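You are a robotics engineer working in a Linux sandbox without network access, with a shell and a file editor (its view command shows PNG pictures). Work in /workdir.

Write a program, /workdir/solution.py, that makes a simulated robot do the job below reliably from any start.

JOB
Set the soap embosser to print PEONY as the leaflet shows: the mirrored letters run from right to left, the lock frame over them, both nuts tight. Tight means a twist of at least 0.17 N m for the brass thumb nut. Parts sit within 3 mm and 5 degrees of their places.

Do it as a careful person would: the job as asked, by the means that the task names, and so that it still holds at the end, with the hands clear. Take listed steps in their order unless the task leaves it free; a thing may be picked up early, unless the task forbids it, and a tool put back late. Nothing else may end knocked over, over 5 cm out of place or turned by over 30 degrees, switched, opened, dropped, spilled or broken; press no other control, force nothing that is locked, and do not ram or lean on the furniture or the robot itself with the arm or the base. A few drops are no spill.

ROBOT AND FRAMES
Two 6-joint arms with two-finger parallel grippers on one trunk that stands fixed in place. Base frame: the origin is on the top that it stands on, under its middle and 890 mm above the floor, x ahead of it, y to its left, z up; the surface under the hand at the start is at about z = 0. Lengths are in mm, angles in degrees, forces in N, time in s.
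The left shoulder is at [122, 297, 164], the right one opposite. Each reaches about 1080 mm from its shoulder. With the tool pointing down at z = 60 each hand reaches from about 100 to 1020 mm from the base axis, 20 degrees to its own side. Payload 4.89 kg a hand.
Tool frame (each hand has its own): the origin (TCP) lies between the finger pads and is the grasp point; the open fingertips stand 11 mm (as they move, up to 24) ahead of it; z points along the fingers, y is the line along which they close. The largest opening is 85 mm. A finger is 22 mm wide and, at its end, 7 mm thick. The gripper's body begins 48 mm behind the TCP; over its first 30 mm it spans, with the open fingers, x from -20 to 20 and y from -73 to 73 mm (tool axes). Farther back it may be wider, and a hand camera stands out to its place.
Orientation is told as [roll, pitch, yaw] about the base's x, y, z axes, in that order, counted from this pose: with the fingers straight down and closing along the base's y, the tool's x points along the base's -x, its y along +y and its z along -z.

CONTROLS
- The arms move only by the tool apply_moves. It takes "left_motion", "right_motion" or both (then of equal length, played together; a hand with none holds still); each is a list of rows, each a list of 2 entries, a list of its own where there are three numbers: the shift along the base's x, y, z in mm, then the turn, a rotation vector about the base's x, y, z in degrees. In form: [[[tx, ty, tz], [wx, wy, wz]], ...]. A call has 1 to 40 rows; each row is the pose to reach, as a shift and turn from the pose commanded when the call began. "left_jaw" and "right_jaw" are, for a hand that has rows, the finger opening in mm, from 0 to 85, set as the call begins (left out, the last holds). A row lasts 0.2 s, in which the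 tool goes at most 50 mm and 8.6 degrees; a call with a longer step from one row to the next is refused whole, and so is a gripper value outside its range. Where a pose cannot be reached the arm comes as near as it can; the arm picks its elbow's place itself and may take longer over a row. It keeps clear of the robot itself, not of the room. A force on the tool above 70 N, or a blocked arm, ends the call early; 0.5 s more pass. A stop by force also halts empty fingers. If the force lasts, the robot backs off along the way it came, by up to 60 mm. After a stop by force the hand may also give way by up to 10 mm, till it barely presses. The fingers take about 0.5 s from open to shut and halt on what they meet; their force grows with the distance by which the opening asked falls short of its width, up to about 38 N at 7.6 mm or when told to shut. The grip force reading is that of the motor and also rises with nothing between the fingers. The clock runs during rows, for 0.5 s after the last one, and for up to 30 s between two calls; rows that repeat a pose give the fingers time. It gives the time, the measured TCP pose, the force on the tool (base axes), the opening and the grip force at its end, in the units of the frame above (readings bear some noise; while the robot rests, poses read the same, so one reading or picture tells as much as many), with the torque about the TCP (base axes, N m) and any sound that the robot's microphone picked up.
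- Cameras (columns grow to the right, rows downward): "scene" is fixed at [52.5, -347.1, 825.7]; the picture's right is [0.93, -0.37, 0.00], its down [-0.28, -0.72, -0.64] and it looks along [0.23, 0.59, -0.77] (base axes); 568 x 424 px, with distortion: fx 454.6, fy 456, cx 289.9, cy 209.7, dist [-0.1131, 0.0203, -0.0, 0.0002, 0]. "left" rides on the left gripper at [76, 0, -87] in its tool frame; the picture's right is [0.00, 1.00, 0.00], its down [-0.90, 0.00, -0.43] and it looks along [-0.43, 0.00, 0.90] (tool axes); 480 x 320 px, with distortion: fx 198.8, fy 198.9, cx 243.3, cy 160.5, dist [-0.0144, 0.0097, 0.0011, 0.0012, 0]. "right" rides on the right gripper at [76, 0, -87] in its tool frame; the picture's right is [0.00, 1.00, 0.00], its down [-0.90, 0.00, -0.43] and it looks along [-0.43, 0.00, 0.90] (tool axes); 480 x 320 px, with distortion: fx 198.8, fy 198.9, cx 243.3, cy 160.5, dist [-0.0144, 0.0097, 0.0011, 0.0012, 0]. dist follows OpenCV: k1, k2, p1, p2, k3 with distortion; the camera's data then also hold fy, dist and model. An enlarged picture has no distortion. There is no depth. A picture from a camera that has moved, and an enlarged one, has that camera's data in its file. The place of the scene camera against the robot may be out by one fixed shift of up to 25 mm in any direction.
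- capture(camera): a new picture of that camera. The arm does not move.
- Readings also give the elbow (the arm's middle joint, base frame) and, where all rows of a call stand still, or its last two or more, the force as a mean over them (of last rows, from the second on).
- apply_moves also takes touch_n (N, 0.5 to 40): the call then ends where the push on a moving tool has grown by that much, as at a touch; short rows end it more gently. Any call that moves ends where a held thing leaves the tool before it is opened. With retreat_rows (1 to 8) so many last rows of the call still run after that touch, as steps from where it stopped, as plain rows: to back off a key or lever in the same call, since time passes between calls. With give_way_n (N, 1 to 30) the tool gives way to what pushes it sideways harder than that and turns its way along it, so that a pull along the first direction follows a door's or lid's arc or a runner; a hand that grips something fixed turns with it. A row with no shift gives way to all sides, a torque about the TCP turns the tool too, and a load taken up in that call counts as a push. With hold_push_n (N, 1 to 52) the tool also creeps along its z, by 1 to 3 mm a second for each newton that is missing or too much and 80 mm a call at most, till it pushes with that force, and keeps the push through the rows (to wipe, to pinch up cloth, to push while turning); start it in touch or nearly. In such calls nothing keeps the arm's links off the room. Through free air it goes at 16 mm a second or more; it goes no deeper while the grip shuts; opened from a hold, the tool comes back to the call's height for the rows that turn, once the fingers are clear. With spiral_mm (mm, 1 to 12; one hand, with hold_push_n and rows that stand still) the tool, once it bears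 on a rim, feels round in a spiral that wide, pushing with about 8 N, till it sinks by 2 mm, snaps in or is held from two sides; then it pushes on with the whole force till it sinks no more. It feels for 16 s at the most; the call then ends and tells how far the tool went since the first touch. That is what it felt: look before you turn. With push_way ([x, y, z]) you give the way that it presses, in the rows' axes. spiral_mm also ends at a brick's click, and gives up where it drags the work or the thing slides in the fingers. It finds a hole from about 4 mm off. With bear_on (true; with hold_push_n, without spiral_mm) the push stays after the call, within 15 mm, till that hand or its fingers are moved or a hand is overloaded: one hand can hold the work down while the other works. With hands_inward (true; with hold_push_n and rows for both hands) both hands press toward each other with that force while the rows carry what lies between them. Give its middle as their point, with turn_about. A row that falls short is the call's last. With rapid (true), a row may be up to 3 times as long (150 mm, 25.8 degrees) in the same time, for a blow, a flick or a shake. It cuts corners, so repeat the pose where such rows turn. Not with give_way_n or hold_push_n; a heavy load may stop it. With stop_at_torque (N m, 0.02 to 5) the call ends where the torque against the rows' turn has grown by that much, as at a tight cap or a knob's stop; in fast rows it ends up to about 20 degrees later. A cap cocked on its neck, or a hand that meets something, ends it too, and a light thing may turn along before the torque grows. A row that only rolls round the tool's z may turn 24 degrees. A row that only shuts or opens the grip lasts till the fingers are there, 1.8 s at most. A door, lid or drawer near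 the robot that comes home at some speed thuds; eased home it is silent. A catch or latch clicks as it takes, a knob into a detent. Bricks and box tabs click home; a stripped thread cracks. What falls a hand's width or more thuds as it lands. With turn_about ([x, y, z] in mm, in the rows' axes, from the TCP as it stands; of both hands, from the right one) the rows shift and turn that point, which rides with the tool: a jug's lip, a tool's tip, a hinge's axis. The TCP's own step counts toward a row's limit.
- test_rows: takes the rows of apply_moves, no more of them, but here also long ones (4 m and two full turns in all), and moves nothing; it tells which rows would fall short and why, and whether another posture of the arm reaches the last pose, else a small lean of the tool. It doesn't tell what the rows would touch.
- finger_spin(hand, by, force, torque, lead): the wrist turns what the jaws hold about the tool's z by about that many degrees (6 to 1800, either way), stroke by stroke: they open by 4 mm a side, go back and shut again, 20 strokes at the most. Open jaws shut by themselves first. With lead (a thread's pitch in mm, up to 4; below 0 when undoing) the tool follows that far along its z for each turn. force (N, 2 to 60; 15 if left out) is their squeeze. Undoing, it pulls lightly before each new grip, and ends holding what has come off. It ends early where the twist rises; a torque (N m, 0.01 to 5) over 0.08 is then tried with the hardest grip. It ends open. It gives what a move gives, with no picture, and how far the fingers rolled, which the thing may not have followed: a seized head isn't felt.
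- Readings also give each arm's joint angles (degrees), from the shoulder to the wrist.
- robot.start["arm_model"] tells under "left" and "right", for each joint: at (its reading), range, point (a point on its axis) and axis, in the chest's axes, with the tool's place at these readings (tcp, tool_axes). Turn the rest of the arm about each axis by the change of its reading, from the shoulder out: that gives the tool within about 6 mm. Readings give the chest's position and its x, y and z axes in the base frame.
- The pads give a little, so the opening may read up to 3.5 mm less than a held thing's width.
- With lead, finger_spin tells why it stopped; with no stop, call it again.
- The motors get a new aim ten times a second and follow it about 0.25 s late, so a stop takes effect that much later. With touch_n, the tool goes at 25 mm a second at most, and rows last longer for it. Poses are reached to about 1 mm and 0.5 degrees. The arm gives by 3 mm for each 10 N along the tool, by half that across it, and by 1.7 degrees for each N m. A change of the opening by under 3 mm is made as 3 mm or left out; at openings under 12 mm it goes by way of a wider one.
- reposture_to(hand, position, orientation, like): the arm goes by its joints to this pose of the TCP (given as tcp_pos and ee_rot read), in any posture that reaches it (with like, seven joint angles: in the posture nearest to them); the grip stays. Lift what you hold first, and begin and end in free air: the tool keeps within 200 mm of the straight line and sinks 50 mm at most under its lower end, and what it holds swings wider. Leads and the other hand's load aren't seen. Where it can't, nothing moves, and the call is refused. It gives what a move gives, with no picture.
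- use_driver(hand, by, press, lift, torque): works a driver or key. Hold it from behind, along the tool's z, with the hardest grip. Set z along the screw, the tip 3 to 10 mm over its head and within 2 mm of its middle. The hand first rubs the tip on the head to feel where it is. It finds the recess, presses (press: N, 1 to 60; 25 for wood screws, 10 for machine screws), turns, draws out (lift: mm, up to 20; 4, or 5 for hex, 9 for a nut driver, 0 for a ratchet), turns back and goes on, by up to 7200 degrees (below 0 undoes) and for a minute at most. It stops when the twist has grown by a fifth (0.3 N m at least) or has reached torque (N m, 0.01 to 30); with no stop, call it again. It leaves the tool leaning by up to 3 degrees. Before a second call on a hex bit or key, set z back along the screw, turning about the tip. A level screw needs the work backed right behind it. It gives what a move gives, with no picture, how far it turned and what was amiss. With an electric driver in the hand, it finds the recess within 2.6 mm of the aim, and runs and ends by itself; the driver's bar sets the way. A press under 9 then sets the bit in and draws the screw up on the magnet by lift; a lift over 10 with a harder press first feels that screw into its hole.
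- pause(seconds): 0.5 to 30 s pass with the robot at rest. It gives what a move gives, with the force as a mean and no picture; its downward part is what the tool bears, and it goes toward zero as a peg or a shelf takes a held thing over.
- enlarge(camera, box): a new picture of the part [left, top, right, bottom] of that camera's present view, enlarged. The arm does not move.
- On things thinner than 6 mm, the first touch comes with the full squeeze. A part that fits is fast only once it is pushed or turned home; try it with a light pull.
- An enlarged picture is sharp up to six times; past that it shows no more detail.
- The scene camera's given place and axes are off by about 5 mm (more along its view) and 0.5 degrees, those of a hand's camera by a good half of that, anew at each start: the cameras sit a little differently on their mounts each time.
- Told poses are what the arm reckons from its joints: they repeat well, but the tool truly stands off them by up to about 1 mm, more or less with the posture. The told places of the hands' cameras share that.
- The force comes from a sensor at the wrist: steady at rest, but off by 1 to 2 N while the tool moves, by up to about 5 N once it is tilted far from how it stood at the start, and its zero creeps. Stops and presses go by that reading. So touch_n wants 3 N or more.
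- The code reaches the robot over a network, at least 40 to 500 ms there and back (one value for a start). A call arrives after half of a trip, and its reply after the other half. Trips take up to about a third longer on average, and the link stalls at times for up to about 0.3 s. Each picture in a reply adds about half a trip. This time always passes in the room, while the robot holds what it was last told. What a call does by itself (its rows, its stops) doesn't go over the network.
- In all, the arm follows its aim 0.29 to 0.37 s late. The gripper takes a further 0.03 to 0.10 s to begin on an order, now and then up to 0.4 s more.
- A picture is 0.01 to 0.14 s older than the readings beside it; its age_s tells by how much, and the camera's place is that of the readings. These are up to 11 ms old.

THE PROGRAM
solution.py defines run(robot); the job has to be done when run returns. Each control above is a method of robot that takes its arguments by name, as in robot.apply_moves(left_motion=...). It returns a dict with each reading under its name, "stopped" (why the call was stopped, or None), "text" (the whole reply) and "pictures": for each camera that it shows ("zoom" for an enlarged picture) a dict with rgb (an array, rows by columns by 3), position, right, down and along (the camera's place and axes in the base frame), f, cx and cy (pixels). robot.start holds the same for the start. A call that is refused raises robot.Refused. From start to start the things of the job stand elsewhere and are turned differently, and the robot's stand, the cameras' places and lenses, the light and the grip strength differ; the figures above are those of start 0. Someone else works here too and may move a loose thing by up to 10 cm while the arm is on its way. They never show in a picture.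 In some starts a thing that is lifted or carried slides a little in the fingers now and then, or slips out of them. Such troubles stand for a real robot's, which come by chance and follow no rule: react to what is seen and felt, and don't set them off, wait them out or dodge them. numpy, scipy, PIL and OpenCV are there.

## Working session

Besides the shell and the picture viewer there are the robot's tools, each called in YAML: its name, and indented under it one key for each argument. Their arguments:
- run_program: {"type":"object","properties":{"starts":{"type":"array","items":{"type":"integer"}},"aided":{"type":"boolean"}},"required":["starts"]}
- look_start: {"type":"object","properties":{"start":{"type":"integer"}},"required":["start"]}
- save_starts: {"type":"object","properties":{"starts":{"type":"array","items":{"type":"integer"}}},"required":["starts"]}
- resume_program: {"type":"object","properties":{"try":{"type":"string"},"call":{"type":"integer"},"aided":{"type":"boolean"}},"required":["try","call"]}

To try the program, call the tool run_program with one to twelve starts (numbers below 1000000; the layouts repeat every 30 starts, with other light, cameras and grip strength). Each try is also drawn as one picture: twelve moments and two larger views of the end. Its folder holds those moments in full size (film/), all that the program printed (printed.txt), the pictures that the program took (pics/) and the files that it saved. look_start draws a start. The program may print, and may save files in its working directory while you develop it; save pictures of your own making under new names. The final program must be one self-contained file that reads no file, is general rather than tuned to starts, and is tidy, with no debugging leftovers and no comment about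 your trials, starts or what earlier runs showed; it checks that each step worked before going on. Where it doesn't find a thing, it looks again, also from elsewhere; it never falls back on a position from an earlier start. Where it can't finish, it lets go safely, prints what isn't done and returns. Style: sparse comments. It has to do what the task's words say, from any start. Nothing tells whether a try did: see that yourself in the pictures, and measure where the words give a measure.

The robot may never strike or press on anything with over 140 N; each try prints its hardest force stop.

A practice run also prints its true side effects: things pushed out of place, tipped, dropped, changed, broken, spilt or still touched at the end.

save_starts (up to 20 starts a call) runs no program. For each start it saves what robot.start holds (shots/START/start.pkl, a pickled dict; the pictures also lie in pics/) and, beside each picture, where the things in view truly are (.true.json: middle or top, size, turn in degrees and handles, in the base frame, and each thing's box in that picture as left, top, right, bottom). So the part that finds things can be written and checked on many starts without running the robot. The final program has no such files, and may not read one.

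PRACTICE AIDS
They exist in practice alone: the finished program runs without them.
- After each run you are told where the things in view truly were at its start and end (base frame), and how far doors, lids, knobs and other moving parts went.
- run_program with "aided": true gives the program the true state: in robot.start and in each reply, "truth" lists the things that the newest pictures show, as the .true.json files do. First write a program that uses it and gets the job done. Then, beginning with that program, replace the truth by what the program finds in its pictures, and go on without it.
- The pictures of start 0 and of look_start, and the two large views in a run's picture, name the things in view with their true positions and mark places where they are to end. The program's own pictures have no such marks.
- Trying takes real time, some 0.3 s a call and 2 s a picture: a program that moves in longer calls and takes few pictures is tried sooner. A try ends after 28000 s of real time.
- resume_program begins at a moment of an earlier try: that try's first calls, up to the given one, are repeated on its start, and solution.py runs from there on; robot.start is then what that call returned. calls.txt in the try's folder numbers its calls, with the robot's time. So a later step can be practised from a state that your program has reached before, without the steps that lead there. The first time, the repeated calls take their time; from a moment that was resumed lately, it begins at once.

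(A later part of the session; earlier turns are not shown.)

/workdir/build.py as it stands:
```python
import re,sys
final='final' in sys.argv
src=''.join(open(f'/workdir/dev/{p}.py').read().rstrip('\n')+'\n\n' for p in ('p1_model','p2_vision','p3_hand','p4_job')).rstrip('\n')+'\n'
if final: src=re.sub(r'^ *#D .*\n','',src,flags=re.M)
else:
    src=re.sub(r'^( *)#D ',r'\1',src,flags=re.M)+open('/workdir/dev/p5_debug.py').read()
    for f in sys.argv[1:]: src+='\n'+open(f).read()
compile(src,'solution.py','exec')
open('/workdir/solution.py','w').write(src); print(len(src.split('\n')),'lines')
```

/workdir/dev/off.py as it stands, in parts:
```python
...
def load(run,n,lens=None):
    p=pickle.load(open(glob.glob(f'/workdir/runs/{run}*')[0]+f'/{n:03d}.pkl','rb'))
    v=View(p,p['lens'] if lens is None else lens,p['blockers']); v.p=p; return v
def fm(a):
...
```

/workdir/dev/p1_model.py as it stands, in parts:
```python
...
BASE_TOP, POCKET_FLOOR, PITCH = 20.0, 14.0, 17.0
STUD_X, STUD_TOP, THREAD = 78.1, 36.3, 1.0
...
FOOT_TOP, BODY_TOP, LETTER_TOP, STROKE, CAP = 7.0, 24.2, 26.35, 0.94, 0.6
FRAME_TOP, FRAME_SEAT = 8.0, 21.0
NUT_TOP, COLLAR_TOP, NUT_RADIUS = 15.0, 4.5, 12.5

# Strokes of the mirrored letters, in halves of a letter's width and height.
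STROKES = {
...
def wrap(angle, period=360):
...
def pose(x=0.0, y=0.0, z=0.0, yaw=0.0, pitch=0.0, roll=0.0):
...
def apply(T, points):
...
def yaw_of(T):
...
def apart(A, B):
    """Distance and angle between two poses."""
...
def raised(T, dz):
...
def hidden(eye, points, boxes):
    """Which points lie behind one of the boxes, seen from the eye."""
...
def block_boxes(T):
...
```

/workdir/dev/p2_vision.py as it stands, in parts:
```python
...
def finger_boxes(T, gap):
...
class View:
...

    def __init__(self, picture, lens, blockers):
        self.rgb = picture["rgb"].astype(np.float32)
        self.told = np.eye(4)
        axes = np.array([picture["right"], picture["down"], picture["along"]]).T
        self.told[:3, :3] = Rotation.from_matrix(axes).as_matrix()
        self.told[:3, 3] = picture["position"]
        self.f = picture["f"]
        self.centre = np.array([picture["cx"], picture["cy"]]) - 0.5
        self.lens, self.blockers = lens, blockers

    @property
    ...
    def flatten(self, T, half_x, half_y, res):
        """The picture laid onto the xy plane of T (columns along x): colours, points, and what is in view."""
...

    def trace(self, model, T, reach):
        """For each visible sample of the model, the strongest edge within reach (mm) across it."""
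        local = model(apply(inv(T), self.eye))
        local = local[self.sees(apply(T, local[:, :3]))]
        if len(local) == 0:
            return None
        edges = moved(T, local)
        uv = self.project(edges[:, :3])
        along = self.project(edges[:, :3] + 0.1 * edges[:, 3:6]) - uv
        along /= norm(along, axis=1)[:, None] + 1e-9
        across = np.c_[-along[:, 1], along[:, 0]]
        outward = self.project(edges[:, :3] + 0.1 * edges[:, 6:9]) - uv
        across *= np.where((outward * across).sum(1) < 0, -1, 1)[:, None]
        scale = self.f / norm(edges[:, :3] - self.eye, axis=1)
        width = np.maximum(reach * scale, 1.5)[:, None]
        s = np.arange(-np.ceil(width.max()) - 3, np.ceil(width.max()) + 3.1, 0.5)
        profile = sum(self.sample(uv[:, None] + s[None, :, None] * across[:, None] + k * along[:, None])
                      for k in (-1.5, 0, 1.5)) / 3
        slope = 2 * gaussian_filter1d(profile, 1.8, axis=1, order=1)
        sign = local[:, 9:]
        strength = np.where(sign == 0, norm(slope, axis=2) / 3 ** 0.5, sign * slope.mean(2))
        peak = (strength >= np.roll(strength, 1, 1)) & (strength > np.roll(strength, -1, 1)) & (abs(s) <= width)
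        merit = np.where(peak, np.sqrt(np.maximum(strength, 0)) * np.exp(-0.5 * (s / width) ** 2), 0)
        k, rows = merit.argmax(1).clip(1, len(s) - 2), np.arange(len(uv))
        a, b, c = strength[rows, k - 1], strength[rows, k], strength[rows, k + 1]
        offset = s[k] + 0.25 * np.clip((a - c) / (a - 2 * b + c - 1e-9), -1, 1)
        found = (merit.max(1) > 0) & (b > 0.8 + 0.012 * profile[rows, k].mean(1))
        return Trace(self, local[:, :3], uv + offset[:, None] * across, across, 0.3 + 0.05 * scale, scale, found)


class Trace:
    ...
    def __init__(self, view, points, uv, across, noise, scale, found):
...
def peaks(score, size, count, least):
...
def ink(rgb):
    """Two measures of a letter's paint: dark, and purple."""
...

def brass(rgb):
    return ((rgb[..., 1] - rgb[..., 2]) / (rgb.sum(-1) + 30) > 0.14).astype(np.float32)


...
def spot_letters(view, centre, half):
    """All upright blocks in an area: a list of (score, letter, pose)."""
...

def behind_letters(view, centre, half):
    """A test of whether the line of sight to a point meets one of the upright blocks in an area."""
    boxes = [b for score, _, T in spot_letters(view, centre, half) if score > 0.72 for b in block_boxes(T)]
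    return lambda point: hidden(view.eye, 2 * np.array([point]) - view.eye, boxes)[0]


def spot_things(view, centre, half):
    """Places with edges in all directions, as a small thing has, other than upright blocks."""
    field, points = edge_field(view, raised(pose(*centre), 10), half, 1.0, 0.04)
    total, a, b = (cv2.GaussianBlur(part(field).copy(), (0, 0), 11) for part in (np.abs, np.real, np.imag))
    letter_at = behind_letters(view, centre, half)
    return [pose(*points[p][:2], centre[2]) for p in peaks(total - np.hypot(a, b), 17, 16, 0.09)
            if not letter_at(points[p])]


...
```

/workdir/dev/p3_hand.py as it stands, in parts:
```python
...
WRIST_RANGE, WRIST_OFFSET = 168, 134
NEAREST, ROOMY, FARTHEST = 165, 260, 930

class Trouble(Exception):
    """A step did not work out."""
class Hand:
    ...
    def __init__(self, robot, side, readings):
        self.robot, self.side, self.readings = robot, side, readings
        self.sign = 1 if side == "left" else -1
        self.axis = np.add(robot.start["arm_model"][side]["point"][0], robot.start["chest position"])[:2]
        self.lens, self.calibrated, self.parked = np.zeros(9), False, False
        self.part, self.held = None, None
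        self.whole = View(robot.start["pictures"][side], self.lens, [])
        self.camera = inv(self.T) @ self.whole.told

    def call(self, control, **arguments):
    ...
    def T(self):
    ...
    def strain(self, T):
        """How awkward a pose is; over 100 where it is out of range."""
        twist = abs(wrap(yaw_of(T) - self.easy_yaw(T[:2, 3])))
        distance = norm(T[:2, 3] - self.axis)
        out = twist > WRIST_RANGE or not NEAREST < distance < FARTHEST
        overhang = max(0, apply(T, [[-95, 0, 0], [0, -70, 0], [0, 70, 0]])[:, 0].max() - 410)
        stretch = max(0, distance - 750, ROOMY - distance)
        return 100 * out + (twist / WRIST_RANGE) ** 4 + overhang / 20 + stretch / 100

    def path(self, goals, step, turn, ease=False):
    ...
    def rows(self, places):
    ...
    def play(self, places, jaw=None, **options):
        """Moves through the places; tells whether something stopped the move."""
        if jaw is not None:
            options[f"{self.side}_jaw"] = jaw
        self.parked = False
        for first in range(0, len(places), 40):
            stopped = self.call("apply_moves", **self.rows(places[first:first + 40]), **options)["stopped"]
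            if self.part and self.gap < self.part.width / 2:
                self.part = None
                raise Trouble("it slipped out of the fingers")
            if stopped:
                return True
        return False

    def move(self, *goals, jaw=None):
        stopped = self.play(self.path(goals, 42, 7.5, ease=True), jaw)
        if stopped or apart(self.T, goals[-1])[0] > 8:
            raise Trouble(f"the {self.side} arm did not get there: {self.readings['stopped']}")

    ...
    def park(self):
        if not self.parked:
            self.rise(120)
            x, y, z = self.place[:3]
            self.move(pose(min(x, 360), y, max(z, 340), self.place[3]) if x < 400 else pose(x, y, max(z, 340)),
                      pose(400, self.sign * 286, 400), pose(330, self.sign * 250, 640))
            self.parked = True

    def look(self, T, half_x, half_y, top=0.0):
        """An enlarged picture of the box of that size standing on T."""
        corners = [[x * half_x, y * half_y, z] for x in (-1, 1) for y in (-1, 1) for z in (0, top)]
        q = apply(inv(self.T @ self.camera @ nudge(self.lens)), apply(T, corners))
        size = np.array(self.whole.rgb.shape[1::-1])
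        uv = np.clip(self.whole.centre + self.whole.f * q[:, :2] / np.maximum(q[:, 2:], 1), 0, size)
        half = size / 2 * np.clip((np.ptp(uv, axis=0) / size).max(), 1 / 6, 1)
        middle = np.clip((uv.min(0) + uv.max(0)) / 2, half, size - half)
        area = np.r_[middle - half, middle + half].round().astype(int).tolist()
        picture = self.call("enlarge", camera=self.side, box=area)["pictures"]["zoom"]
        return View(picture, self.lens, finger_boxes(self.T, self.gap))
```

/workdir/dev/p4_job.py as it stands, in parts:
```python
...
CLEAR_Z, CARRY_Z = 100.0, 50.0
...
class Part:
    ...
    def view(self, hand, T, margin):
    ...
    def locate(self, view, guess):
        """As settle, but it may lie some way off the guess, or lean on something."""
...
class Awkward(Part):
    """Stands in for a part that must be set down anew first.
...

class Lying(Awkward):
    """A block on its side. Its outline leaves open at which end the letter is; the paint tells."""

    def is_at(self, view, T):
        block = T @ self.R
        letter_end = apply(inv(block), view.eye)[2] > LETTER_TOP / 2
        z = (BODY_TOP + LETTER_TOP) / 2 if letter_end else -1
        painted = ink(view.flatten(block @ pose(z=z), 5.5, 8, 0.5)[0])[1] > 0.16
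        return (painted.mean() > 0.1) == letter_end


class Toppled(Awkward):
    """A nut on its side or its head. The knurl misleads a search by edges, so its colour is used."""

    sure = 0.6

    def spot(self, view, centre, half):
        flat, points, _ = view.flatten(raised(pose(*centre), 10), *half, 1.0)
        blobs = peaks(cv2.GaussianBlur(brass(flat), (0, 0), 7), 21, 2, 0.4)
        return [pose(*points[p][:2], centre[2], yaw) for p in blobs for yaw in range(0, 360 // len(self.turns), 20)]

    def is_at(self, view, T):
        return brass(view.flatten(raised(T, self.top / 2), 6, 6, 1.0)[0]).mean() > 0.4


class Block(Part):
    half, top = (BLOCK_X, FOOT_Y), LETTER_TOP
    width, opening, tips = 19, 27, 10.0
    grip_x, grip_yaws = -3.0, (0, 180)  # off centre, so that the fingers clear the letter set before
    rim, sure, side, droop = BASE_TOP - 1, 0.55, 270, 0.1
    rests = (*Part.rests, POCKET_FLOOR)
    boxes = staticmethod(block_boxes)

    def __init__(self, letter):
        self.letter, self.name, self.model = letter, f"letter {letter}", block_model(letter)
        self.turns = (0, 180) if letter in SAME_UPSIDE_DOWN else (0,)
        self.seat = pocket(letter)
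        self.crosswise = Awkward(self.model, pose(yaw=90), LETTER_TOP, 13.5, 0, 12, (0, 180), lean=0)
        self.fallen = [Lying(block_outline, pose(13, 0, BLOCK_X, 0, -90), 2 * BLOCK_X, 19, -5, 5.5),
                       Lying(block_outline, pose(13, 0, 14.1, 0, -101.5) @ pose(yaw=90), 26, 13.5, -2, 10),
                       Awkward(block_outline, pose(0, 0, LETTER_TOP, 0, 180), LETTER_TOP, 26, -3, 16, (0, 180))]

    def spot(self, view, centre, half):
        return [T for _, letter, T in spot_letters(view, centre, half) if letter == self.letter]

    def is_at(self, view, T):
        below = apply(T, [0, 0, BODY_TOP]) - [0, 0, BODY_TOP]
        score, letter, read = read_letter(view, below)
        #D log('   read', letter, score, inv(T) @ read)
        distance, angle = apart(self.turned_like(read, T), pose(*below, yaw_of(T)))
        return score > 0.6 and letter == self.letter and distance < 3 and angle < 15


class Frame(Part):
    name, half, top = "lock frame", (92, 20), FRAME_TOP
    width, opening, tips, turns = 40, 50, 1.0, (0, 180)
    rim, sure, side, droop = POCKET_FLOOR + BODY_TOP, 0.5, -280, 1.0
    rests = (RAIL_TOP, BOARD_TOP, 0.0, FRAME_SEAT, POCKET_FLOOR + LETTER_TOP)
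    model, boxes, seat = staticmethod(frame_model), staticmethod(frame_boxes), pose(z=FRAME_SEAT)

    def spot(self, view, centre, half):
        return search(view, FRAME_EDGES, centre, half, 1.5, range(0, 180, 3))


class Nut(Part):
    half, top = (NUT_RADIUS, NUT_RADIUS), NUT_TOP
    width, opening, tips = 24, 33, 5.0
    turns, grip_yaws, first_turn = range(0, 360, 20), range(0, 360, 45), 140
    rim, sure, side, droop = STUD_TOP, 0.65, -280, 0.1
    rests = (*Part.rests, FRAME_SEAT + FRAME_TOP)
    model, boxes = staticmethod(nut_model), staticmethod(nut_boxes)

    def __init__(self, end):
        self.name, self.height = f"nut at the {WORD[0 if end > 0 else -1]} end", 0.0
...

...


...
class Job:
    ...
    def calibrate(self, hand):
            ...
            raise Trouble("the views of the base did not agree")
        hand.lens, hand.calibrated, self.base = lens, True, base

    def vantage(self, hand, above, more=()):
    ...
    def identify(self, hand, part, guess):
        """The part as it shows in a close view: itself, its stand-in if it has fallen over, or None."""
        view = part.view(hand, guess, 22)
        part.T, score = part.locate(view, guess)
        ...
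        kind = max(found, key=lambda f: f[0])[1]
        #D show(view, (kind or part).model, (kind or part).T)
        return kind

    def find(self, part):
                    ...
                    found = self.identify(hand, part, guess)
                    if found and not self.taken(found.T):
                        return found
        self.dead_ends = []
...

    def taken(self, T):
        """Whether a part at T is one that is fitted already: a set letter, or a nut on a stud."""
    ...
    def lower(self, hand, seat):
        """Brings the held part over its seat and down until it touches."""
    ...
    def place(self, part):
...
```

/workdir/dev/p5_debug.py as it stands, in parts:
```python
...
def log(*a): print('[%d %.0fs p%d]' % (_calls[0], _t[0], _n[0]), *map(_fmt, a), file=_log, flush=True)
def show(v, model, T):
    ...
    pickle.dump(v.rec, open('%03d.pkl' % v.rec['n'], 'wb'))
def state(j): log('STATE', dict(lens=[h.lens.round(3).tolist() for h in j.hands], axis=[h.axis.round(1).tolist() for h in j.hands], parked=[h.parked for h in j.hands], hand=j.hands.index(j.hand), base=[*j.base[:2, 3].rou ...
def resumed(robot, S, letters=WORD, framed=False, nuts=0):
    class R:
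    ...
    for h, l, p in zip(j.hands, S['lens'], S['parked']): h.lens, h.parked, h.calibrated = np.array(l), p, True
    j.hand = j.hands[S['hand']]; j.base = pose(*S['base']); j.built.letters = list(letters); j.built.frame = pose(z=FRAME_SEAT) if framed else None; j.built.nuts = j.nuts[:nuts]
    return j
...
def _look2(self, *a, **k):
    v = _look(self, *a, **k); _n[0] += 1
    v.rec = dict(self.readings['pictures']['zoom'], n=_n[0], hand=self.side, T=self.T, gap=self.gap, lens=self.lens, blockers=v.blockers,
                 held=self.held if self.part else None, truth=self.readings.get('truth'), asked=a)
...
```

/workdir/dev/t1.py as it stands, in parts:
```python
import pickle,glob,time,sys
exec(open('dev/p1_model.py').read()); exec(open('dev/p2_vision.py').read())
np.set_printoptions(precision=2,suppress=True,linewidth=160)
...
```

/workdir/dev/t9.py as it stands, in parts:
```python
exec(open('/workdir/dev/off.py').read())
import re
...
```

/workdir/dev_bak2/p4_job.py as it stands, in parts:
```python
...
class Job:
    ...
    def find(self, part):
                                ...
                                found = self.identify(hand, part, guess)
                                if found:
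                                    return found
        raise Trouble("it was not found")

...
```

```bash
cd /workdir && python - <<'E'
def rep(a,b):
    global s
    assert s.count(a)==1,(s.count(a),a); s=s.replace(a,b)
p='dev/p2_vision.py'; s=open(p).read()
rep('''    def __init__(self, picture, lens, blockers):''','''    def __init__(self, picture, lens, blockers, grey=0.0):''')
rep('''        self.lens, self.blockers = lens, blockers
''','''        self.lens, self.blockers, self.grey = lens, blockers, grey
''')
rep('''    def trace(self, model, T, reach):''','''    def tint(self, T, half_x, half_y):
        """The logarithms of red and blue against green in an area, less those of the base's grey."""
        colour = np.log(np.median(self.flatten(T, half_x, half_y, 1.0)[0], axis=(0, 1)) + 3)
        return colour[[0, 2]] - colour[1] - self.grey

    def trace(self, model, T, reach):''')
rep('''def brass(rgb):''','''def paint_share(view, T, half_x, half_y):
    return (ink(view.flatten(T, half_x, half_y, 0.5)[0])[1] > 0.16).mean()


def brass(rgb):''')
i=s.index('def behind_letters'); k=s.index('def spot_things'); s=s[:i]+s[k:]
rep('''    letter_at = behind_letters(view, centre, half)
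    return [pose(*points[p][:2], centre[2]) for p in peaks(total - np.hypot(a, b), 17, 16, 0.09)
            if not letter_at(points[p])]
''','''    upright = [box for score, _, T in spot_letters(view, centre, half) if score > 0.72 for box in block_boxes(T)]
    places = [points[p] for p in peaks(total - np.hypot(a, b), 17, 16, 0.09)]
    return [pose(*p[:2], centre[2]) for p in places if not hidden(view.eye, 2 * p[None] - view.eye, upright)[0]]
''')
s=s.replace('[box for score, _, T in spot_letters(view, centre, half) if score > 0.72 for box in block_boxes(T)]','[c for score, _, T in spot_letters(view, centre, half) if score > 0.72 for c in block_boxes(T)]')
open(p,'w').write(s)

p='dev/p1_model.py'; s=open(p).read()
rep('''NUT_TOP, COLLAR_TOP, NUT_RADIUS = 15.0, 4.5, 12.5
''','''NUT_TOP, COLLAR_TOP, NUT_RADIUS = 15.0, 4.5, 12.5
BLOCK_TINT = (0.11, -0.19)
''')
open(p,'w').write(s)

p='dev/p3_hand.py'; s=open(p).read()
rep("NEAREST, ROOMY, FARTHEST = 165, 260, 930","NEAREST, ROOMY, FARTHEST, ACROSS = 165, 260, 930, 280")
rep("self.lens, self.calibrated, self.parked = np.zeros(9), False, False","self.lens, self.grey, self.calibrated, self.parked = np.zeros(9), np.zeros(2), False, False")
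rep("        out = twist > WRIST_RANGE or not NEAREST < distance < FARTHEST\n","        out = twist > WRIST_RANGE or not NEAREST < distance < FARTHEST or self.sign * T[1, 3] < -ACROSS\n")
rep('''            stopped = self.call("apply_moves", **self.rows(places[first:first + 40]), **options)["stopped"]
''','''            batch = places[first:first + 40]
            stopped = self.call("apply_moves", **self.rows(batch), **options)["stopped"]
''')
rep('''            if stopped:
                return True
''','''            if stopped or norm(self.place[:3] - batch[-1][:3]) > 8:
                return True
''')
rep('''        stopped = self.play(self.path(goals, 42, 7.5, ease=True), jaw)
        if stopped or apart(self.T, goals[-1])[0] > 8:
''','''        if self.play(self.path(goals, 42, 7.5, ease=True), jaw):
''')
rep('''            self.move(pose(min(x, 360), y, max(z, 340), self.place[3]) if x < 400 else pose(x, y, max(z, 340)),
''','''            y = self.sign * max(self.sign * y, -100)
            self.move(pose(min(x, 360), y, max(z, 340), self.place[3]) if x < 400 else pose(x, y, max(z, 340)),
''')
rep("finger_boxes(self.T, self.gap))\n","finger_boxes(self.T, self.gap), self.grey)\n")
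open(p,'w').write(s)

p='dev/p4_job.py'; s=open(p).read()
i=s.index('class Lying'); k=s.index('class Toppled')
s=s[:i]+'''class FallenBlock(Awkward):
    """A block on its side or its head: plain cream on top, and with paint at the letter's end only."""

    def is_at(self, view, T):
        face, block = raised(T, self.top), T @ self.R
        letter_end = apply(inv(block), view.eye)[2] > LETTER_TOP / 2
        end = block @ pose(z=(BODY_TOP + LETTER_TOP) / 2 if letter_end else -1)
        return (norm(view.tint(face, 4, 4) - BLOCK_TINT) < 0.07 and paint_share(view, face, 5.5, 5.5) < 0.03
                and (paint_share(view, end, 5.5, 8) > 0.1) == letter_end)


'''+s[k:]
s=s.replace('Toppled(','FallenNut(').replace('Lying(','FallenBlock(').replace('Awkward(block_outline, pose(0, 0, LETTER_TOP','FallenBlock(block_outline, pose(0, 0, LETTER_TOP')
rep('''        hand.lens, hand.calibrated, self.base = lens, True, base
''','''        hand.grey = hand.grey + np.median([v.tint(raised(base, BASE_TOP), 95, 30) for v in views], axis=0)
        hand.lens, hand.calibrated, self.base = lens, True, base
''')
i=s.index('        view = part.view(hand, guess, 22)'); k=s.index('        #D show(view, (kind or part).model')
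s=s[:i]+'''        view, found = part.view(hand, guess, 22), [(0, None)]
        for kind in (part, *part.fallen):
            kind.T, score = kind.locate(view, guess)
            #D log('identify', part.name, (part, *part.fallen).index(kind), kind.T, score)
            tried = any(other is kind and apart(kind.T, T)[0] < 15 for other, T in self.dead_ends)
            if not tried and not self.taken(kind.T):
                found.append((score - kind.sure, kind))
            if kind is part and score > part.certain:
                break
        kind = max(found, key=lambda f: f[0])[1]
'''+s[k:]
rep('''                    if found and not self.taken(found.T):
''','''                    if found:
''')
rep("    rim, sure, side, droop = BASE_TOP - 1, 0.55, 270, 0.1\n","    rim, side, droop = BASE_TOP - 1, 270, 0.1\n    sure, certain = 0.55, 0.55\n")
rep("    rim, sure, side, droop = POCKET_FLOOR + BODY_TOP, 0.5, -280, 1.0\n","    rim, side, droop = POCKET_FLOOR + BODY_TOP, -280, 1.0\n    sure, certain = 0.5, 0.5\n")
rep("    rim, sure, side, droop = STUD_TOP, 0.65, -280, 0.1\n","    rim, side, droop = STUD_TOP, -280, 0.1\n    sure, certain = 0.65, 0.85\n")
open(p,'w').write(s)
p='dev/p5_debug.py'; s=open(p).read()
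rep("dict(lens=[","dict(grey=[h.grey.round(3).tolist() for h in j.hands], lens=[")
rep("    j.hand = j.hands[S['hand']]","    for h, g in zip(j.hands, S.get('grey', [[-0.04, 0.04]] * 2)): h.grey = np.array(g)\n    j.hand = j.hands[S['hand']]")
rep("lens=self.lens, blockers","lens=self.lens, grey=self.grey, blockers")
open(p,'w').write(s)
p='dev/off.py'; s=open(p).read()
rep("p['blockers']);","p['blockers'],p.get('grey',np.array([-0.04,0.05])));")
open(p,'w').write(s)
E
cat > /tmp/a.py <<'E'
exec(open('/workdir/dev/off.py').read())
def test(run,n,part,g=None):
    v=load(run,n); t=time.time(); guess=pose(*g,8) if g else v.p['asked'][0]
    print(run,n,' | '.join('%d %s %.2f'%(i,fm(T).replace('.00','').replace(' -0 ',' 0 '),s) for i,k in enumerate((part,*part.fallen)) for T,s in [k.locate(v,guess)] if s>0.45),'%.1fs'%(time.time()-t))
b=Block('E')
for n in (37,39,62,64,8,10,68,70,43,32,33,35,58): test('029',n,b)
for n in (21,29,36): test('030_start5',n,Block('P'))
for n in (21,23,30): test('030_start7',n,Block('P'))
for n in (23,): test('030_start9',n,Block('P')); test('030_start10',n,Block('P'))
for n in (56,66): test('030_start10',n,b)
E
python /tmp/a.py
```

```text
029 37 2 <338.97 174.19 7.99 | 89.88 0 0> 0.90 | 3 <338.99 175.21 7.98 | 179.88 0 -0> 0.62 3.0s
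029 39 2 <339.36 173.61 8.01 | 90 0 0> 0.89 | 3 <339.36 179.09 8 | -179.96 0 -0> 0.78 2.9s
029 62 1 <267.16 163.97 0 | 0.72 0 0> 0.46 | 2 <266.70 166.04 0.01 | 0.29 0 -0> 0.82 | 3 <273.83 166.70 8.01 | -89.60 0 -0> 0.84 2.2s
029 64 3 <274.58 166.50 8.09 | -89.55 0 -0> 0.97 1.7s
029 8 1 <240.95 105.76 8.02 | 90.28 0 -0> 0.86 2.0s
029 10 1 <237.47 106.67 -0.07 | 89.20 0 -0> 0.90 | 3 <238.81 83.29 20.06 | 174.89 0 -0> 0.59 2.8s
029 68 1 <338.86 173.47 7.90 | -89.85 0 -0> 0.91 1.7s
029 70 1 <339.43 173.37 8.06 | -89.56 0 0> 0.95 1.9s
029 43  3.7s
029 32  2.0s
029 33  2.1s
029 35  2.0s
029 58  2.1s
030_start5 21 1 <304.82 73.82 19.99 | -42.31 0 -0> 0.62 | 2 <305.97 62.47 20 | -5.56 0 -0> 0.56 | 3 <308.04 62.03 8.01 | 84.69 0 -0> 0.52 2.7s
030_start5 29 1 <307.38 71.27 19.99 | 137.20 0 0> 0.50 | 2 <315.28 68.12 8 | -96.30 0 -0> 0.61 2.5s
030_start5 36 1 <306.69 71.94 19.96 | -42.09 0 -0> 0.77 | 3 <311.16 81.96 7.99 | 84.86 0 -0> 0.57 2.5s
030_start7 21  3.5s
030_start7 23  3.3s
030_start7 30  2.6s
030_start9 23 1 <255.28 19.96 20.06 | 57.67 0 0> 0.89 | 3 <258.28 24.57 8.04 | 57.45 0 -0> 0.54 1.9s
030_start10 23 1 <266.53 53.27 20.05 | 95.93 0 -0> 0.81 1.8s
030_start10 56  2.5s
030_start10 66  2.2s
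```

```bash
cd /workdir && cat > dev/x_drop.py <<'E'
_carry=Job.carry; _dropped=set()
def _carry2(self, hand):
    part=hand.part
    rng=np.random.default_rng(int(abs(self.base[0,3])//3)+7*len(_dropped))
    if part.name not in _dropped:
        _dropped.add(part.name)
        if rng.random()<(1 if isinstance(part,(Frame,Nut)) else 0.5):
            seat=self.base@part.seat; goal=raised(seat,CARRY_Z-seat[2,3])@inv(hand.held)
            stops=[pose(x=min(0, 290 - T[0, 3])) @ T for T in (hand.T, goal)] if part.half[0]>50 else []
            places=hand.path([*stops,goal],42,7.5,True); k=min(int(rng.integers(0,12)),len(places)//2)
            if k: hand.play(places[:k])
            log('DROP',part.name,k,inv(self.base)@hand.T@hand.held); at=hand.place[:2]
            hand.part=None; hand.play(places[k:k+3],jaw=part.opening); v=hand.look(pose(*hand.place[:2]),120,120)
            for t in v.rec['truth'] or []:
                if norm(np.array(t['centre'][:2])-at)<70 and part.name[:8].lower().replace('nut at t','nut') in t['name']: log('   TRUTH',t['name'],t['centre'],t.get('tilt'),t.get('foot_top_z'))
            raise Trouble('dropped on purpose')
    return _carry(self,hand)
Job.carry=_carry2
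E
python build.py dev/x_drop.py
```

```text
1402 lines
```

run_program:
  starts: [11,12,13,14,15,16]
  aided: true

```text
start 11: the program ran to its end; ended at 408 s after 175 calls; force stops 0; side effects: none; picture: runs/031_start11/film.png
truly, at the start (base frame, mm): embosser base middle [273.0, 184.0, 18.0], turned 173.0 degrees; letter p block middle [337.0, 331.0, 21.0], turned 75.0 degrees; letter e block middle [265.0, 419.0, 21.0], turned -94.0 degrees; letter o block middle [265.0, 323.0, 21.0], turned -92.0 degrees; letter n block middle [345.0, 467.0, 21.0], turned -87.0 degrees; letter y block middle [356.0, 379.0, 21.0], turned -121.0 degrees; lock frame middle [354.0, -144.0, 19.0], turned -86.0 degrees; brass thumb nut middle [259.0, -82.0, 16.0], turned 77.0 degrees; brass thumb nut middle [290.0, -153.0, 16.0], turned -95.0 degrees; soap embosser leaflet middle [551.0, 294.0, 133.0], turned -90.0 degrees; letter t block middle [345.0, 419.0, 21.0], turned -94.0 degrees; soap loaf middle [579.0, -61.0, 49.0], turned 14.0 degrees; letter m block middle [265.0, 467.0, 21.0], turned -87.0 degrees; letter board middle [305.0, 395.0, 4.0], turned -90.0 degrees; letter l block middle [265.0, 371.0, 21.0], turned -88.0 degrees; lock frame board middle [314.0, -147.0, 8.0], turned -86.0 degrees
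truly, at the end (base frame, mm): embosser base middle [273.0, 184.0, 18.0], turned 173.0 degrees; letter p block middle [335.0, 346.0, 15.0], turned -95.0 degrees; letter e block middle [265.0, 419.0, 21.0], turned -94.0 degrees; letter o block middle [265.0, 323.0, 21.0], turned -92.0 degrees; letter n block middle [345.0, 467.0, 21.0], turned -87.0 degrees; letter y block middle [357.0, 379.0, 21.0], turned -120.0 degrees; lock frame middle [354.0, -144.0, 19.0], turned -86.0 degrees; brass thumb nut middle [259.0, -82.0, 16.0], turned 77.0 degrees; brass thumb nut middle [290.0, -153.0, 16.0], turned -95.0 degrees
While setting the letter P: dropped on purpose
While setting the letter P: the left arm did not get there: None
While setting the letter P: the left arm did not get there: None
While setting the letter P: the left arm did not get there: None
While setting the letter P: the left arm did not get there: None
While setting the letter P: the left arm did not get there: None
While setting the letter P: the left arm did not get there: None
Not done: setting the letter P; setting the letter E; setting the letter O; setting the letter N; setting the letter Y; laying the lock frame; starting the nut at the P end; starting the nut at the Y end; tightening the nut at the P end; tightening the nut at the Y end

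start 12: the program ran to its end; ended at 1403 s after 484 calls; force stops 0; side effects: none; picture: runs/031_start12/film.png
truly, at the start (base frame, mm): embosser base middle [257.0, 42.0, 18.0], turned 10.0 degrees; letter p block middle [342.0, 222.0, 21.0], turned -97.0 degrees; letter e block middle [285.0, 313.0, 21.0], turned -39.0 degrees; letter o block middle [262.0, 229.0, 21.0], turned -97.0 degrees; letter n block middle [316.0, 375.0, 21.0], turned 104.0 degrees; letter y block middle [358.0, 282.0, 21.0], turned 84.0 degrees; lock frame middle [360.0, -232.0, 19.0], turned -95.0 degrees; soap loaf middle [608.0, -254.0, 49.0], turned 14.0 degrees; soap loaf middle [579.0, -161.0, 49.0], turned 14.0 degrees; soap embosser leaflet middle [561.0, 158.0, 133.0], turned -87.0 degrees; scrap tub middle [650.0, -490.0, 40.0], turned -87.0 degrees; soap crumb middle [620.0, -495.0, 6.0], turned 150.0 degrees; letter t block middle [351.0, 317.0, 21.0], turned -99.0 degrees; letter m block middle [276.0, 373.0, 21.0], turned -92.0 degrees; letter board middle [309.0, 297.0, 4.0], turned -95.0 degrees; lock frame board middle [320.0, -229.0, 8.0], turned -95.0 degrees
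truly, at the end (base frame, mm): embosser base middle [257.0, 39.0, 18.0], turned 10.0 degrees; letter p block middle [224.0, 33.0, 27.0], turned -170.0 degrees; letter e block middle [240.0, 36.0, 27.0], turned -170.0 degrees; letter o block middle [257.0, 39.0, 27.0], turned 10.0 degrees; letter n block middle [274.0, 42.0, 27.0], turned 10.0 degrees; letter y block middle [290.0, 45.0, 27.0], turned -170.0 degrees; lock frame middle [257.0, 39.0, 25.0], turned -170.0 degrees; brass thumb nut middle [180.0, 26.0, 36.0], turned -137.0 degrees; brass thumb nut middle [333.0, 53.0, 37.0], turned -157.0 degrees
While setting the letter Y: dropped on purpose
While laying the lock frame: dropped on purpose
While starting the nut at the P end: dropped on purpose
While starting the nut at the Y end: dropped on purpose
The embosser is set to PEONY and both nuts are tight.

start 13: the program ran to its end; ended at 2328 s after 1581 calls; force stops 0; side effects: none; picture: runs/031_start13/film.png
truly, at the start (base frame, mm): embosser base middle [284.0, -66.0, 18.0], turned 60.0 degrees; letter p block middle [349.0, 122.0, 21.0], turned -98.0 degrees; letter e block middle [314.0, 229.0, 21.0], turned -155.0 degrees; letter o block middle [270.0, 130.0, 21.0], turned -98.0 degrees; letter n block middle [363.0, 266.0, 21.0], turned -93.0 degrees; letter y block middle [312.0, 174.0, 21.0], turned 142.0 degrees; lock frame middle [359.0, -357.0, 19.0], turned -95.0 degrees; brass thumb nut middle [306.0, -282.0, 16.0], turned 162.0 degrees; brass thumb nut middle [264.0, -355.0, 16.0], turned 42.0 degrees; soap loaf middle [608.0, -354.0, 49.0], turned 14.0 degrees; soap embosser leaflet middle [562.0, 61.0, 133.0], turned -87.0 degrees; soap loaf middle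 [579.0, -261.0, 49.0], turned 14.0 degrees; scrap tub middle [650.0, -590.0, 40.0], turned -87.0 degrees; letter t block middle [359.0, 218.0, 21.0], turned -100.0 degrees; letter board middle [316.0, 198.0, 4.0], turned -96.0 degrees; letter l block middle [274.0, 178.0, 21.0], turned -94.0 degrees
truly, at the end (base frame, mm): embosser base middle [284.0, -66.0, 18.0], turned 60.0 degrees; letter p block middle [268.0, -95.0, 27.0], turned -120.0 degrees; letter e block middle [276.0, -81.0, 27.0], turned -120.0 degrees; letter o block middle [284.0, -66.0, 27.0], turned -120.0 degrees; letter n block middle [293.0, -51.0, 27.0], turned 60.0 degrees; letter y block middle [301.0, -37.0, 27.0], turned -120.0 degrees; lock frame middle [285.0, -66.0, 25.0], turned -120.0 degrees; brass thumb nut middle [245.0, -133.0, 42.0], turned 26.0 degrees; brass thumb nut middle [264.0, -355.0, 16.0], turned 42.0 degrees
truly, parts that move: soap box flap turns from 0 (shut) to 135 (open) degrees: 135 at the start, 135 to 135 on the way, 135 at the end
While setting the letter P: dropped on purpose
While laying the lock frame: dropped on purpose
While starting the nut at the P end: dropped on purpose
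While starting the nut at the Y end: it is out of reach
While starting the nut at the Y end: it was not found
While starting the nut at the Y end: it is out of reach
While starting the nut at the Y end: it was not found
While starting the nut at the Y end: it is out of reach
While starting the nut at the Y end: it was not found
While starting the nut at the Y end: it is out of reach
Not done: starting the nut at the Y end; tightening the nut at the P end; tightening the nut at the Y end

start 14: the program ran to its end; ended at 3297 s after 992 calls; force stops 0; side effects: none; picture: runs/031_start14/film.png
truly, at the start (base frame, mm): embosser base middle [298.0, -130.0, 18.0], turned -174.0 degrees; letter p block middle [358.0, 134.0, 21.0], turned -88.0 degrees; letter e block middle [272.0, 224.0, 21.0], turned -90.0 degrees; letter o block middle [278.0, 129.0, 21.0], turned -88.0 degrees; letter n block middle [336.0, 271.0, 21.0], turned 162.0 degrees; letter y block middle [311.0, 162.0, 21.0], turned -179.0 degrees; lock frame middle [331.0, -338.0, 19.0], turned -83.0 degrees; brass thumb nut middle [277.0, -300.0, 16.0], turned -175.0 degrees; brass thumb nut middle [260.0, -356.0, 16.0], turned -73.0 degrees; soap embosser leaflet middle [548.0, 38.0, 133.0], turned -86.0 degrees; soap loaf middle [608.0, -354.0, 49.0], turned 14.0 degrees; soap loaf middle [579.0, -261.0, 49.0], turned 14.0 degrees; scrap tub middle [650.0, -590.0, 40.0], turned -87.0 degrees; lock frame board middle [292.0, -344.0, 8.0], turned -83.0 degrees; letter t block middle [352.0, 229.0, 21.0], turned -90.0 degrees; soap box flap middle [555.0, -748.0, 117.0], turned to 135.0 degrees (shut 0.0, open 135.0)
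truly, at the end (base frame, mm): embosser base middle [298.0, -130.0, 18.0], turned -174.0 degrees; letter p block middle [264.0, -134.0, 27.0], turned -174.0 degrees; letter e block middle [279.0, -133.0, 28.0], turned -174.0 degrees; letter o block middle [295.0, -131.0, 30.0], turned 6.0 degrees; letter n block middle [336.0, 271.0, 21.0], turned 162.0 degrees; letter y block middle [311.0, 162.0, 21.0], turned -179.0 degrees; lock frame middle [331.0, -338.0, 19.0], turned -83.0 degrees; brass thumb nut middle [277.0, -300.0, 16.0], turned -175.0 degrees; brass thumb nut middle [260.0, -356.0, 16.0], turned -73.0 degrees
truly, parts that move: soap box flap turns from 0 (shut) to 135 (open) degrees: 135 at the start, 135 to 135 on the way, 135 at the end
While setting the letter O: dropped on purpose
While setting the letter O: it does not sit in its place
While setting the letter O: it was not found
While setting the letter O: it is not where it was
While setting the letter O: it is not where it was
While setting the letter O: it is not where it was
While setting the letter O: it was not found
Not done: setting the letter O; setting the letter N; setting the letter Y; laying the lock frame; starting the nut at the P end; starting the nut at the Y end; tightening the nut at the P end; tightening the nut at the Y end

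start 15: the program ran to its end; ended at 3897 s after 1192 calls; force stops 0; side effects: none; picture: runs/031_start15/film.png
truly, at the start (base frame, mm): embosser base middle [345.0, -12.0, 18.0], turned -107.0 degrees; letter p block middle [302.0, 351.0, 21.0], turned -21.0 degrees; letter e block middle [258.0, 310.0, 21.0], turned -143.0 degrees; letter o block middle [265.0, 223.0, 21.0], turned -92.0 degrees; letter n block middle [362.0, 275.0, 21.0], turned -68.0 degrees; letter y block middle [307.0, 228.0, 21.0], turned 130.0 degrees; lock frame middle [355.0, -261.0, 19.0], turned -100.0 degrees; brass thumb nut middle [301.0, -216.0, 16.0], turned 100.0 degrees; brass thumb nut middle [276.0, -314.0, 16.0], turned 137.0 degrees; soap embosser leaflet middle [573.0, 165.0, 133.0], turned -94.0 degrees; soap loaf middle [608.0, -254.0, 49.0], turned 14.0 degrees; soap loaf middle [579.0, -161.0, 49.0], turned 14.0 degrees; letter t block middle [345.0, 319.0, 21.0], turned -94.0 degrees; scrap tub middle [650.0, -490.0, 40.0], turned -87.0 degrees; letter board middle [305.0, 295.0, 4.0], turned -90.0 degrees; lock frame board middle [315.0, -254.0, 8.0], turned -100.0 degrees
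truly, at the end (base frame, mm): embosser base middle [345.0, -12.0, 18.0], turned -107.0 degrees; letter p block middle [336.0, -44.0, 27.0], turned -107.0 degrees; letter e block middle [341.0, -28.0, 27.0], turned -106.0 degrees; letter o block middle [345.0, -12.0, 27.0], turned -106.0 degrees; letter n block middle [350.0, 4.0, 27.0], turned -107.0 degrees; letter y block middle [346.0, 177.0, 7.0], turned 31.0 degrees; lock frame middle [355.0, -261.0, 19.0], turned -100.0 degrees; brass thumb nut middle [301.0, -216.0, 16.0], turned 100.0 degrees; brass thumb nut middle [276.0, -314.0, 16.0], turned 137.0 degrees
truly, parts that move: soap box flap turns from 0 (shut) to 135 (open) degrees: 135 at the start, 135 to 135 on the way, 135 at the end
While setting the letter P: it slipped out of the fingers
While setting the letter O: dropped on purpose
While setting the letter N: dropped on purpose
While setting the letter Y: dropped on purpose
While setting the letter Y: it is not where it was
While setting the letter Y: the fingers met something on the way down
While setting the letter Y: it was not found
While setting the letter Y: it is out of reach
While setting the letter Y: it is not where it was
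While setting the letter Y: it was not found
Not done: setting the letter Y; laying the lock frame; starting the nut at the P end; starting the nut at the Y end; tightening the nut at the P end; tightening the nut at the Y end

start 16: the program ran to its end; ended at 5192 s after 1384 calls; force stops 0; side effects: none; picture: runs/031_start16/film.png
truly, at the start (base frame, mm): embosser base middle [298.0, 9.0, 18.0], turned 120.0 degrees; letter p block middle [349.0, 216.0, 21.0], turned 34.0 degrees; letter e block middle [251.0, 276.0, 21.0], turned -90.0 degrees; letter o block middle [274.0, 192.0, 21.0], turned -153.0 degrees; letter n block middle [299.0, 248.0, 21.0], turned -175.0 degrees; letter y block middle [293.0, 300.0, 21.0], turned -155.0 degrees; lock frame middle [340.0, -317.0, 19.0], turned -90.0 degrees; brass thumb nut middle [260.0, -275.0, 16.0], turned -15.0 degrees; brass thumb nut middle [250.0, -357.0, 16.0], turned -90.0 degrees; soap loaf middle [608.0, -304.0, 49.0], turned 14.0 degrees; scrap tub middle [650.0, -540.0, 40.0], turned -87.0 degrees; soap crumb middle [631.0, -515.0, 6.0], turned 70.0 degrees; soap embosser leaflet middle [578.0, 92.0, 133.0], turned -98.0 degrees; soap crumb middle [620.0, -545.0, 6.0], turned 150.0 degrees; soap loaf middle [579.0, -211.0, 49.0], turned 14.0 degrees; rubber stamp middle [620.0, -690.0, 36.0], turned -90.0 degrees
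truly, at the end (base frame, mm): embosser base middle [298.0, 9.0, 18.0], turned 120.0 degrees; letter p block middle [315.0, -21.0, 27.0], turned -60.0 degrees; letter e block middle [307.0, -6.0, 27.0], turned -60.0 degrees; letter o block middle [298.0, 8.0, 27.0], turned -60.0 degrees; letter n block middle [283.0, 33.0, 27.0], turned -60.0 degrees; letter y block middle [293.0, 300.0, 21.0], turned -155.0 degrees; lock frame middle [340.0, -317.0, 19.0], turned -90.0 degrees; brass thumb nut middle [260.0, -275.0, 16.0], turned -15.0 degrees; brass thumb nut middle [250.0, -357.0, 16.0], turned -90.0 degrees
While setting the letter O: dropped on purpose
While setting the letter N: it does not sit in its place
While setting the letter N: it was not found
While setting the letter N: it was not found
While setting the letter N: it was not found
While setting the letter N: it is not where it was
While setting the letter N: it was not found
While setting the letter N: it is not where it was
Not done: setting the letter N; setting the letter Y; laying the lock frame; starting the nut at the P end; starting the nut at the Y end; tightening the nut at the P end; tightening the nut at the Y end
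```

```bash
cd /workdir; for s in 14 16; do echo == $s; grep -B14 -m1 "does not sit" runs/031_start$s/log.txt | grep -v "   read" | cut -c1-190; done
```

```text
== 14
[120 248s p49] identify letter O 0 <205.00 40.23 0.00 | 90.62 -0.00 -0.00> 0.91
[120 248s p49] grip left 0.27 <204.97 43.23 34.20 | -89.38 0.00 0.00> <300.39 -128.72 48.20 | -173.65 0.00 0.00>
[122 263s p50] hover <206.43 40.83 0.08 | -89.15 0.00 -0.00> 0.98
[125 268s p50] at grasp <-0.16 0.42 -0.08 | 0.25 -0.00 0.10>
[126 270s p50] held 18.90 <3.16 0.00 -34.12 | 0.00 0.00 0.00>
[129 275s p51]    truth in hand letter o block [  3.1   0.5 -21.2] yaw 0 tilt 0
[129 275s p51] check_hold 18.90 <3.30 -0.87 -34.11 | 0.06 0.10 -0.00> 0.86 slid <6.23 -0.58 -39.04 | 0.32 -0.29 -0.03> 0.49
[129 275s p51] SLID
[130 275s p52]    truth in hand letter o block [  3.1   0.5 -21.2] yaw 0 tilt 0
[130 275s p52] sight_base <297.66 -129.06 -0.32 | -173.72 -0.00 -0.00> 0.82
[138 286s p52] lowered <-0.40 0.24 1.46 | -0.06 -0.19 -0.33> [-0.4, 0.6, 0.6]
[143 290s p54] sight_base <297.37 -129.15 0.01 | -173.67 0.00 -0.00> 0.63
[143 290s p54] gauge letter O <1.62 0.12 0.21 | -1.61 0.06 0.13> 0.22
[143 290s p54] TROUBLE it does not sit in its place
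== 16
[147 341s p56] identify letter N 0 <296.93 248.29 7.98 | 4.84 -0.00 -0.00> 0.85
[147 341s p56] grip left 0.00 <293.94 248.04 42.18 | 4.84 -0.00 -0.00> <287.27 26.51 48.20 | -60.35 0.00 0.00>
[149 347s p57] hover <297.46 248.69 8.12 | 4.70 0.00 -0.00> 0.97
[152 353s p57] at grasp <-0.31 0.68 -0.22 | 0.10 -0.20 -0.20>
[153 355s p57] held 18.90 <3.04 0.00 -34.09 | 0.00 0.00 0.00>
[156 360s p58]    truth in hand letter n block [  3.8  -0.  -21.2] yaw 0 tilt 0
[156 360s p58] check_hold 18.90 <2.88 -2.27 -34.10 | -0.14 0.00 0.01> 0.57 slid <-2.06 -0.71 -27.50 | -0.15 0.07 0.51> 0.49
[156 360s p58] SLID
[157 360s p59]    truth in hand letter n block [  3.8  -0.  -21.2] yaw 0 tilt 0
[157 360s p59] sight_base <297.26 9.08 -0.16 | -60.34 0.00 -0.00> 0.62
[160 370s p59] spiral <-1.75 -0.77 12.86 | 0.09 -0.03 0.11> [0.2, -0.6, 1.5] stopped in row 3 (left hand): it sank and bears again, or is held from two sides; the commanded pose is now the m
[165 375s p61] sight_base <297.20 8.79 0.14 | -60.35 -0.00 -0.00> 0.67
[165 375s p61] gauge letter N <0.95 0.77 0.05 | -2.71 0.06 0.02> 0.15
[165 375s p61] TROUBLE it does not sit in its place
```

```bash
cd /workdir && python dev/sh.py 031_start14 3 0.9 50 51 54 && cp pics/m.png pics/m1.png && python dev/sh.py 031_start16 3 0.9 58 59 60 && python -c "
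import cv2,numpy as np
cv2.imwrite('pics/m.png',np.vstack([cv2.imread('pics/m1.png'),cv2.imread('pics/m.png')]))"; grep -h "check_hold" runs/02[7]*/log.txt runs/03*/log.txt | sed -E 's/.*check_hold ([0-9.]+) <([^|]*)\|[^>]*> ([0-9.]+) slid <([^|]*)\|[^>]*> ([0-9.]+)/\1 \2\3 \4\5/' | awk '$5<0.75 || $9<0.75' | tr '\n' ';'; grep -h "check_hold" runs/02[7]*/log.txt runs/03*/log.txt | wc -l
```

```text
18.80 -3.59 0.06 -34.13 0.68 -1.70 -0.22 -37.58 0.97;18.80 -1.88 0.04 -34.78 0.96 -3.86 -0.01 -33.70 0.65;18.80 2.07 0.78 -33.79 0.62 1.83 0.64 -33.79 0.66;18.80 3.85 -0.71 -33.92 0.68 4.32 -0.70 -34.77 0.67;40.00 -0.52 -0.49 -23.95 0.58 1.49 -0.46 -23.68 0.81;18.80 3.10 0.27 -33.67 0.22 3.31 0.40 -36.91 0.83;18.80 4.22 -0.02 -34.41 0.83 -0.26 -0.15 -30.30 0.55;18.80 2.66 0.36 -33.81 0.63 0.78 -0.44 -30.41 0.63;18.80 3.59 0.61 -34.65 0.74 3.12 0.53 -34.07 0.66;40.00 1.74 -0.35 -24.36 0.71 1.59 0.24 -28.17 0.77;19.10 3.47 -1.74 -33.89 0.36 4.34 -1.35 -36.04 0.42;18.90 2.99 0.07 -34.57 0.23 4.07 -0.08 -35.87 0.26;18.90 -2.39 -0.86 -34.02 0.23 -3.25 -1.01 -38.28 0.82;18.80 -2.60 0.73 -34.49 0.45 -2.55 0.69 -34.91 0.43;18.90 2.11 1.07 -34.27 0.69 3.11 0.70 -36.10 0.68;18.90 -2.55 -0.65 -34.35 0.22 -3.13 -0.80 -38.87 0.95;18.90 2.57 -0.68 -34.70 0.46 5.42 -0.58 -37.34 0.61;18.90 3.30 -0.87 -34.11 0.86 6.23 -0.58 -39.04 0.49;18.80 2.60 0.86 -34.54 0.28 4.47 0.63 -39.72 0.94;18.80 3.31 -0.12 -34.48 0.63 0.92 -0.68 -30.47 0.63;18.90 2.88 -2.27 -34.10 0.57 -2.06 -0.71 -27.50 0.49;62
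```

View /workdir/pics/m.png

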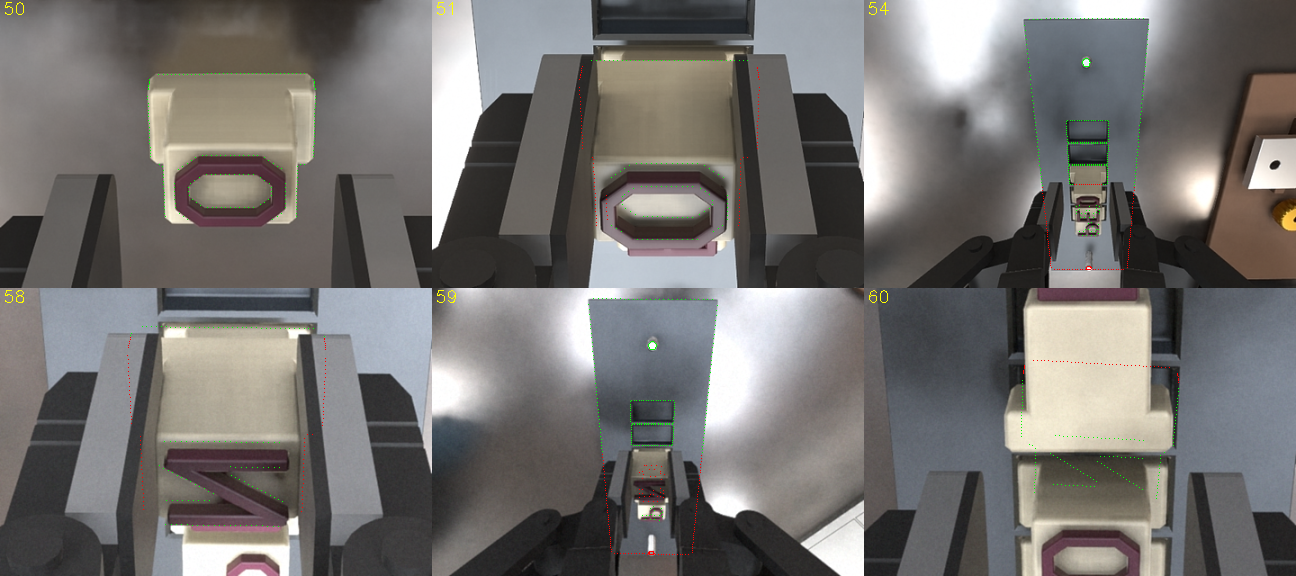

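```bash
cd /workdir && cat > dev/holds.py <<'E'
exec(open('/workdir/dev/off.py').read())
import re,os
def holds():
    out=[]
    for run in sorted(glob.glob('/workdir/runs/0*_start*')):
        if not os.path.exists(run+'/log.txt'): continue
        r=os.path.basename(run)
        for m in re.finditer(r'p(\d+)\] check_hold',open(run+'/log.txt').read()):
            try: v=load(r,int(m[1]))
            except Exception: continue
            p=v.p
            if p.get('held') is None: continue
            tr=[t for t in p['truth'] or [] if ('block' in t['name'] or 'nut' in t['name'] or t['name']=='lock frame') and norm(np.array(t['centre'])-(p['T']@p['held'])[:3,3]-[0,0,8])<16]
            out.append((r,int(m[1]),v,tr[0] if tr else None))
    return out
E
cat > /tmp/a.py <<'E'
exec(open('/workdir/dev/holds.py').read())
H=holds(); print(len(H)); rows=[]
for r,n,v,t in H:
    if t is None: continue
    p=v.p; mid={'b':13.3,'n':7.5,'f':4}['b' if 'block' in t['name'] else 'n' if 'nut' in t['name'] else 'f']
    d=apply(inv(p['T']),t['centre'])-apply(p['held'],[0,0,mid]); rows.append(d)
    if abs(d[2])>1.3 or abs(d[0])>1.3 or t['tilt']>1: print(r,n,t['name'][-9:],d.round(1),t['tilt'],round(wrap(t['yaw']-yaw_of(p['T']),180)))
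rows=np.array(rows); print(len(rows),'std',rows.std(0),'mean',rows.mean(0))
E
python /tmp/a.py
```

```text
134
017_start3 25 r e block [1.8 0.5 0.7] 0 0
017_start3 27 r p block [16.  -0.1 -6.8] 0 0
017_start3 28 r e block [ 0.8 -0.9 -2. ] 2 0
030_start8 50 r n block [ 2.2  0.4 -0.5] 0 -1
030_start9 78 r n block [-1.3  0.  -3.2] 0 0
031_start12 16 r p block [ 2.  -0.3  0.2] 1 0
031_start12 159 r y block [ 1.4 -0.2  0.2] 0 0
031_start13 82 r n block [-0.8  0.2 -1.7] 0 0
031_start13 89 r y block [-0.8 -0.5 -3.3] 0 0
031_start15 16 r p block [-0.6  0.3 -5.1] 0 0
031_start15 59 r o block [-1.3  0.6 -0.5] 0 0
031_start15 73 r n block [-1.4 -0.6  0.4] 0 0
031_start16 16 r p block [ 1.5  0.5 -0.1] 0 -1
56 std [2.27 0.48 1.29] mean [ 0.4   0.1  -0.46]
```

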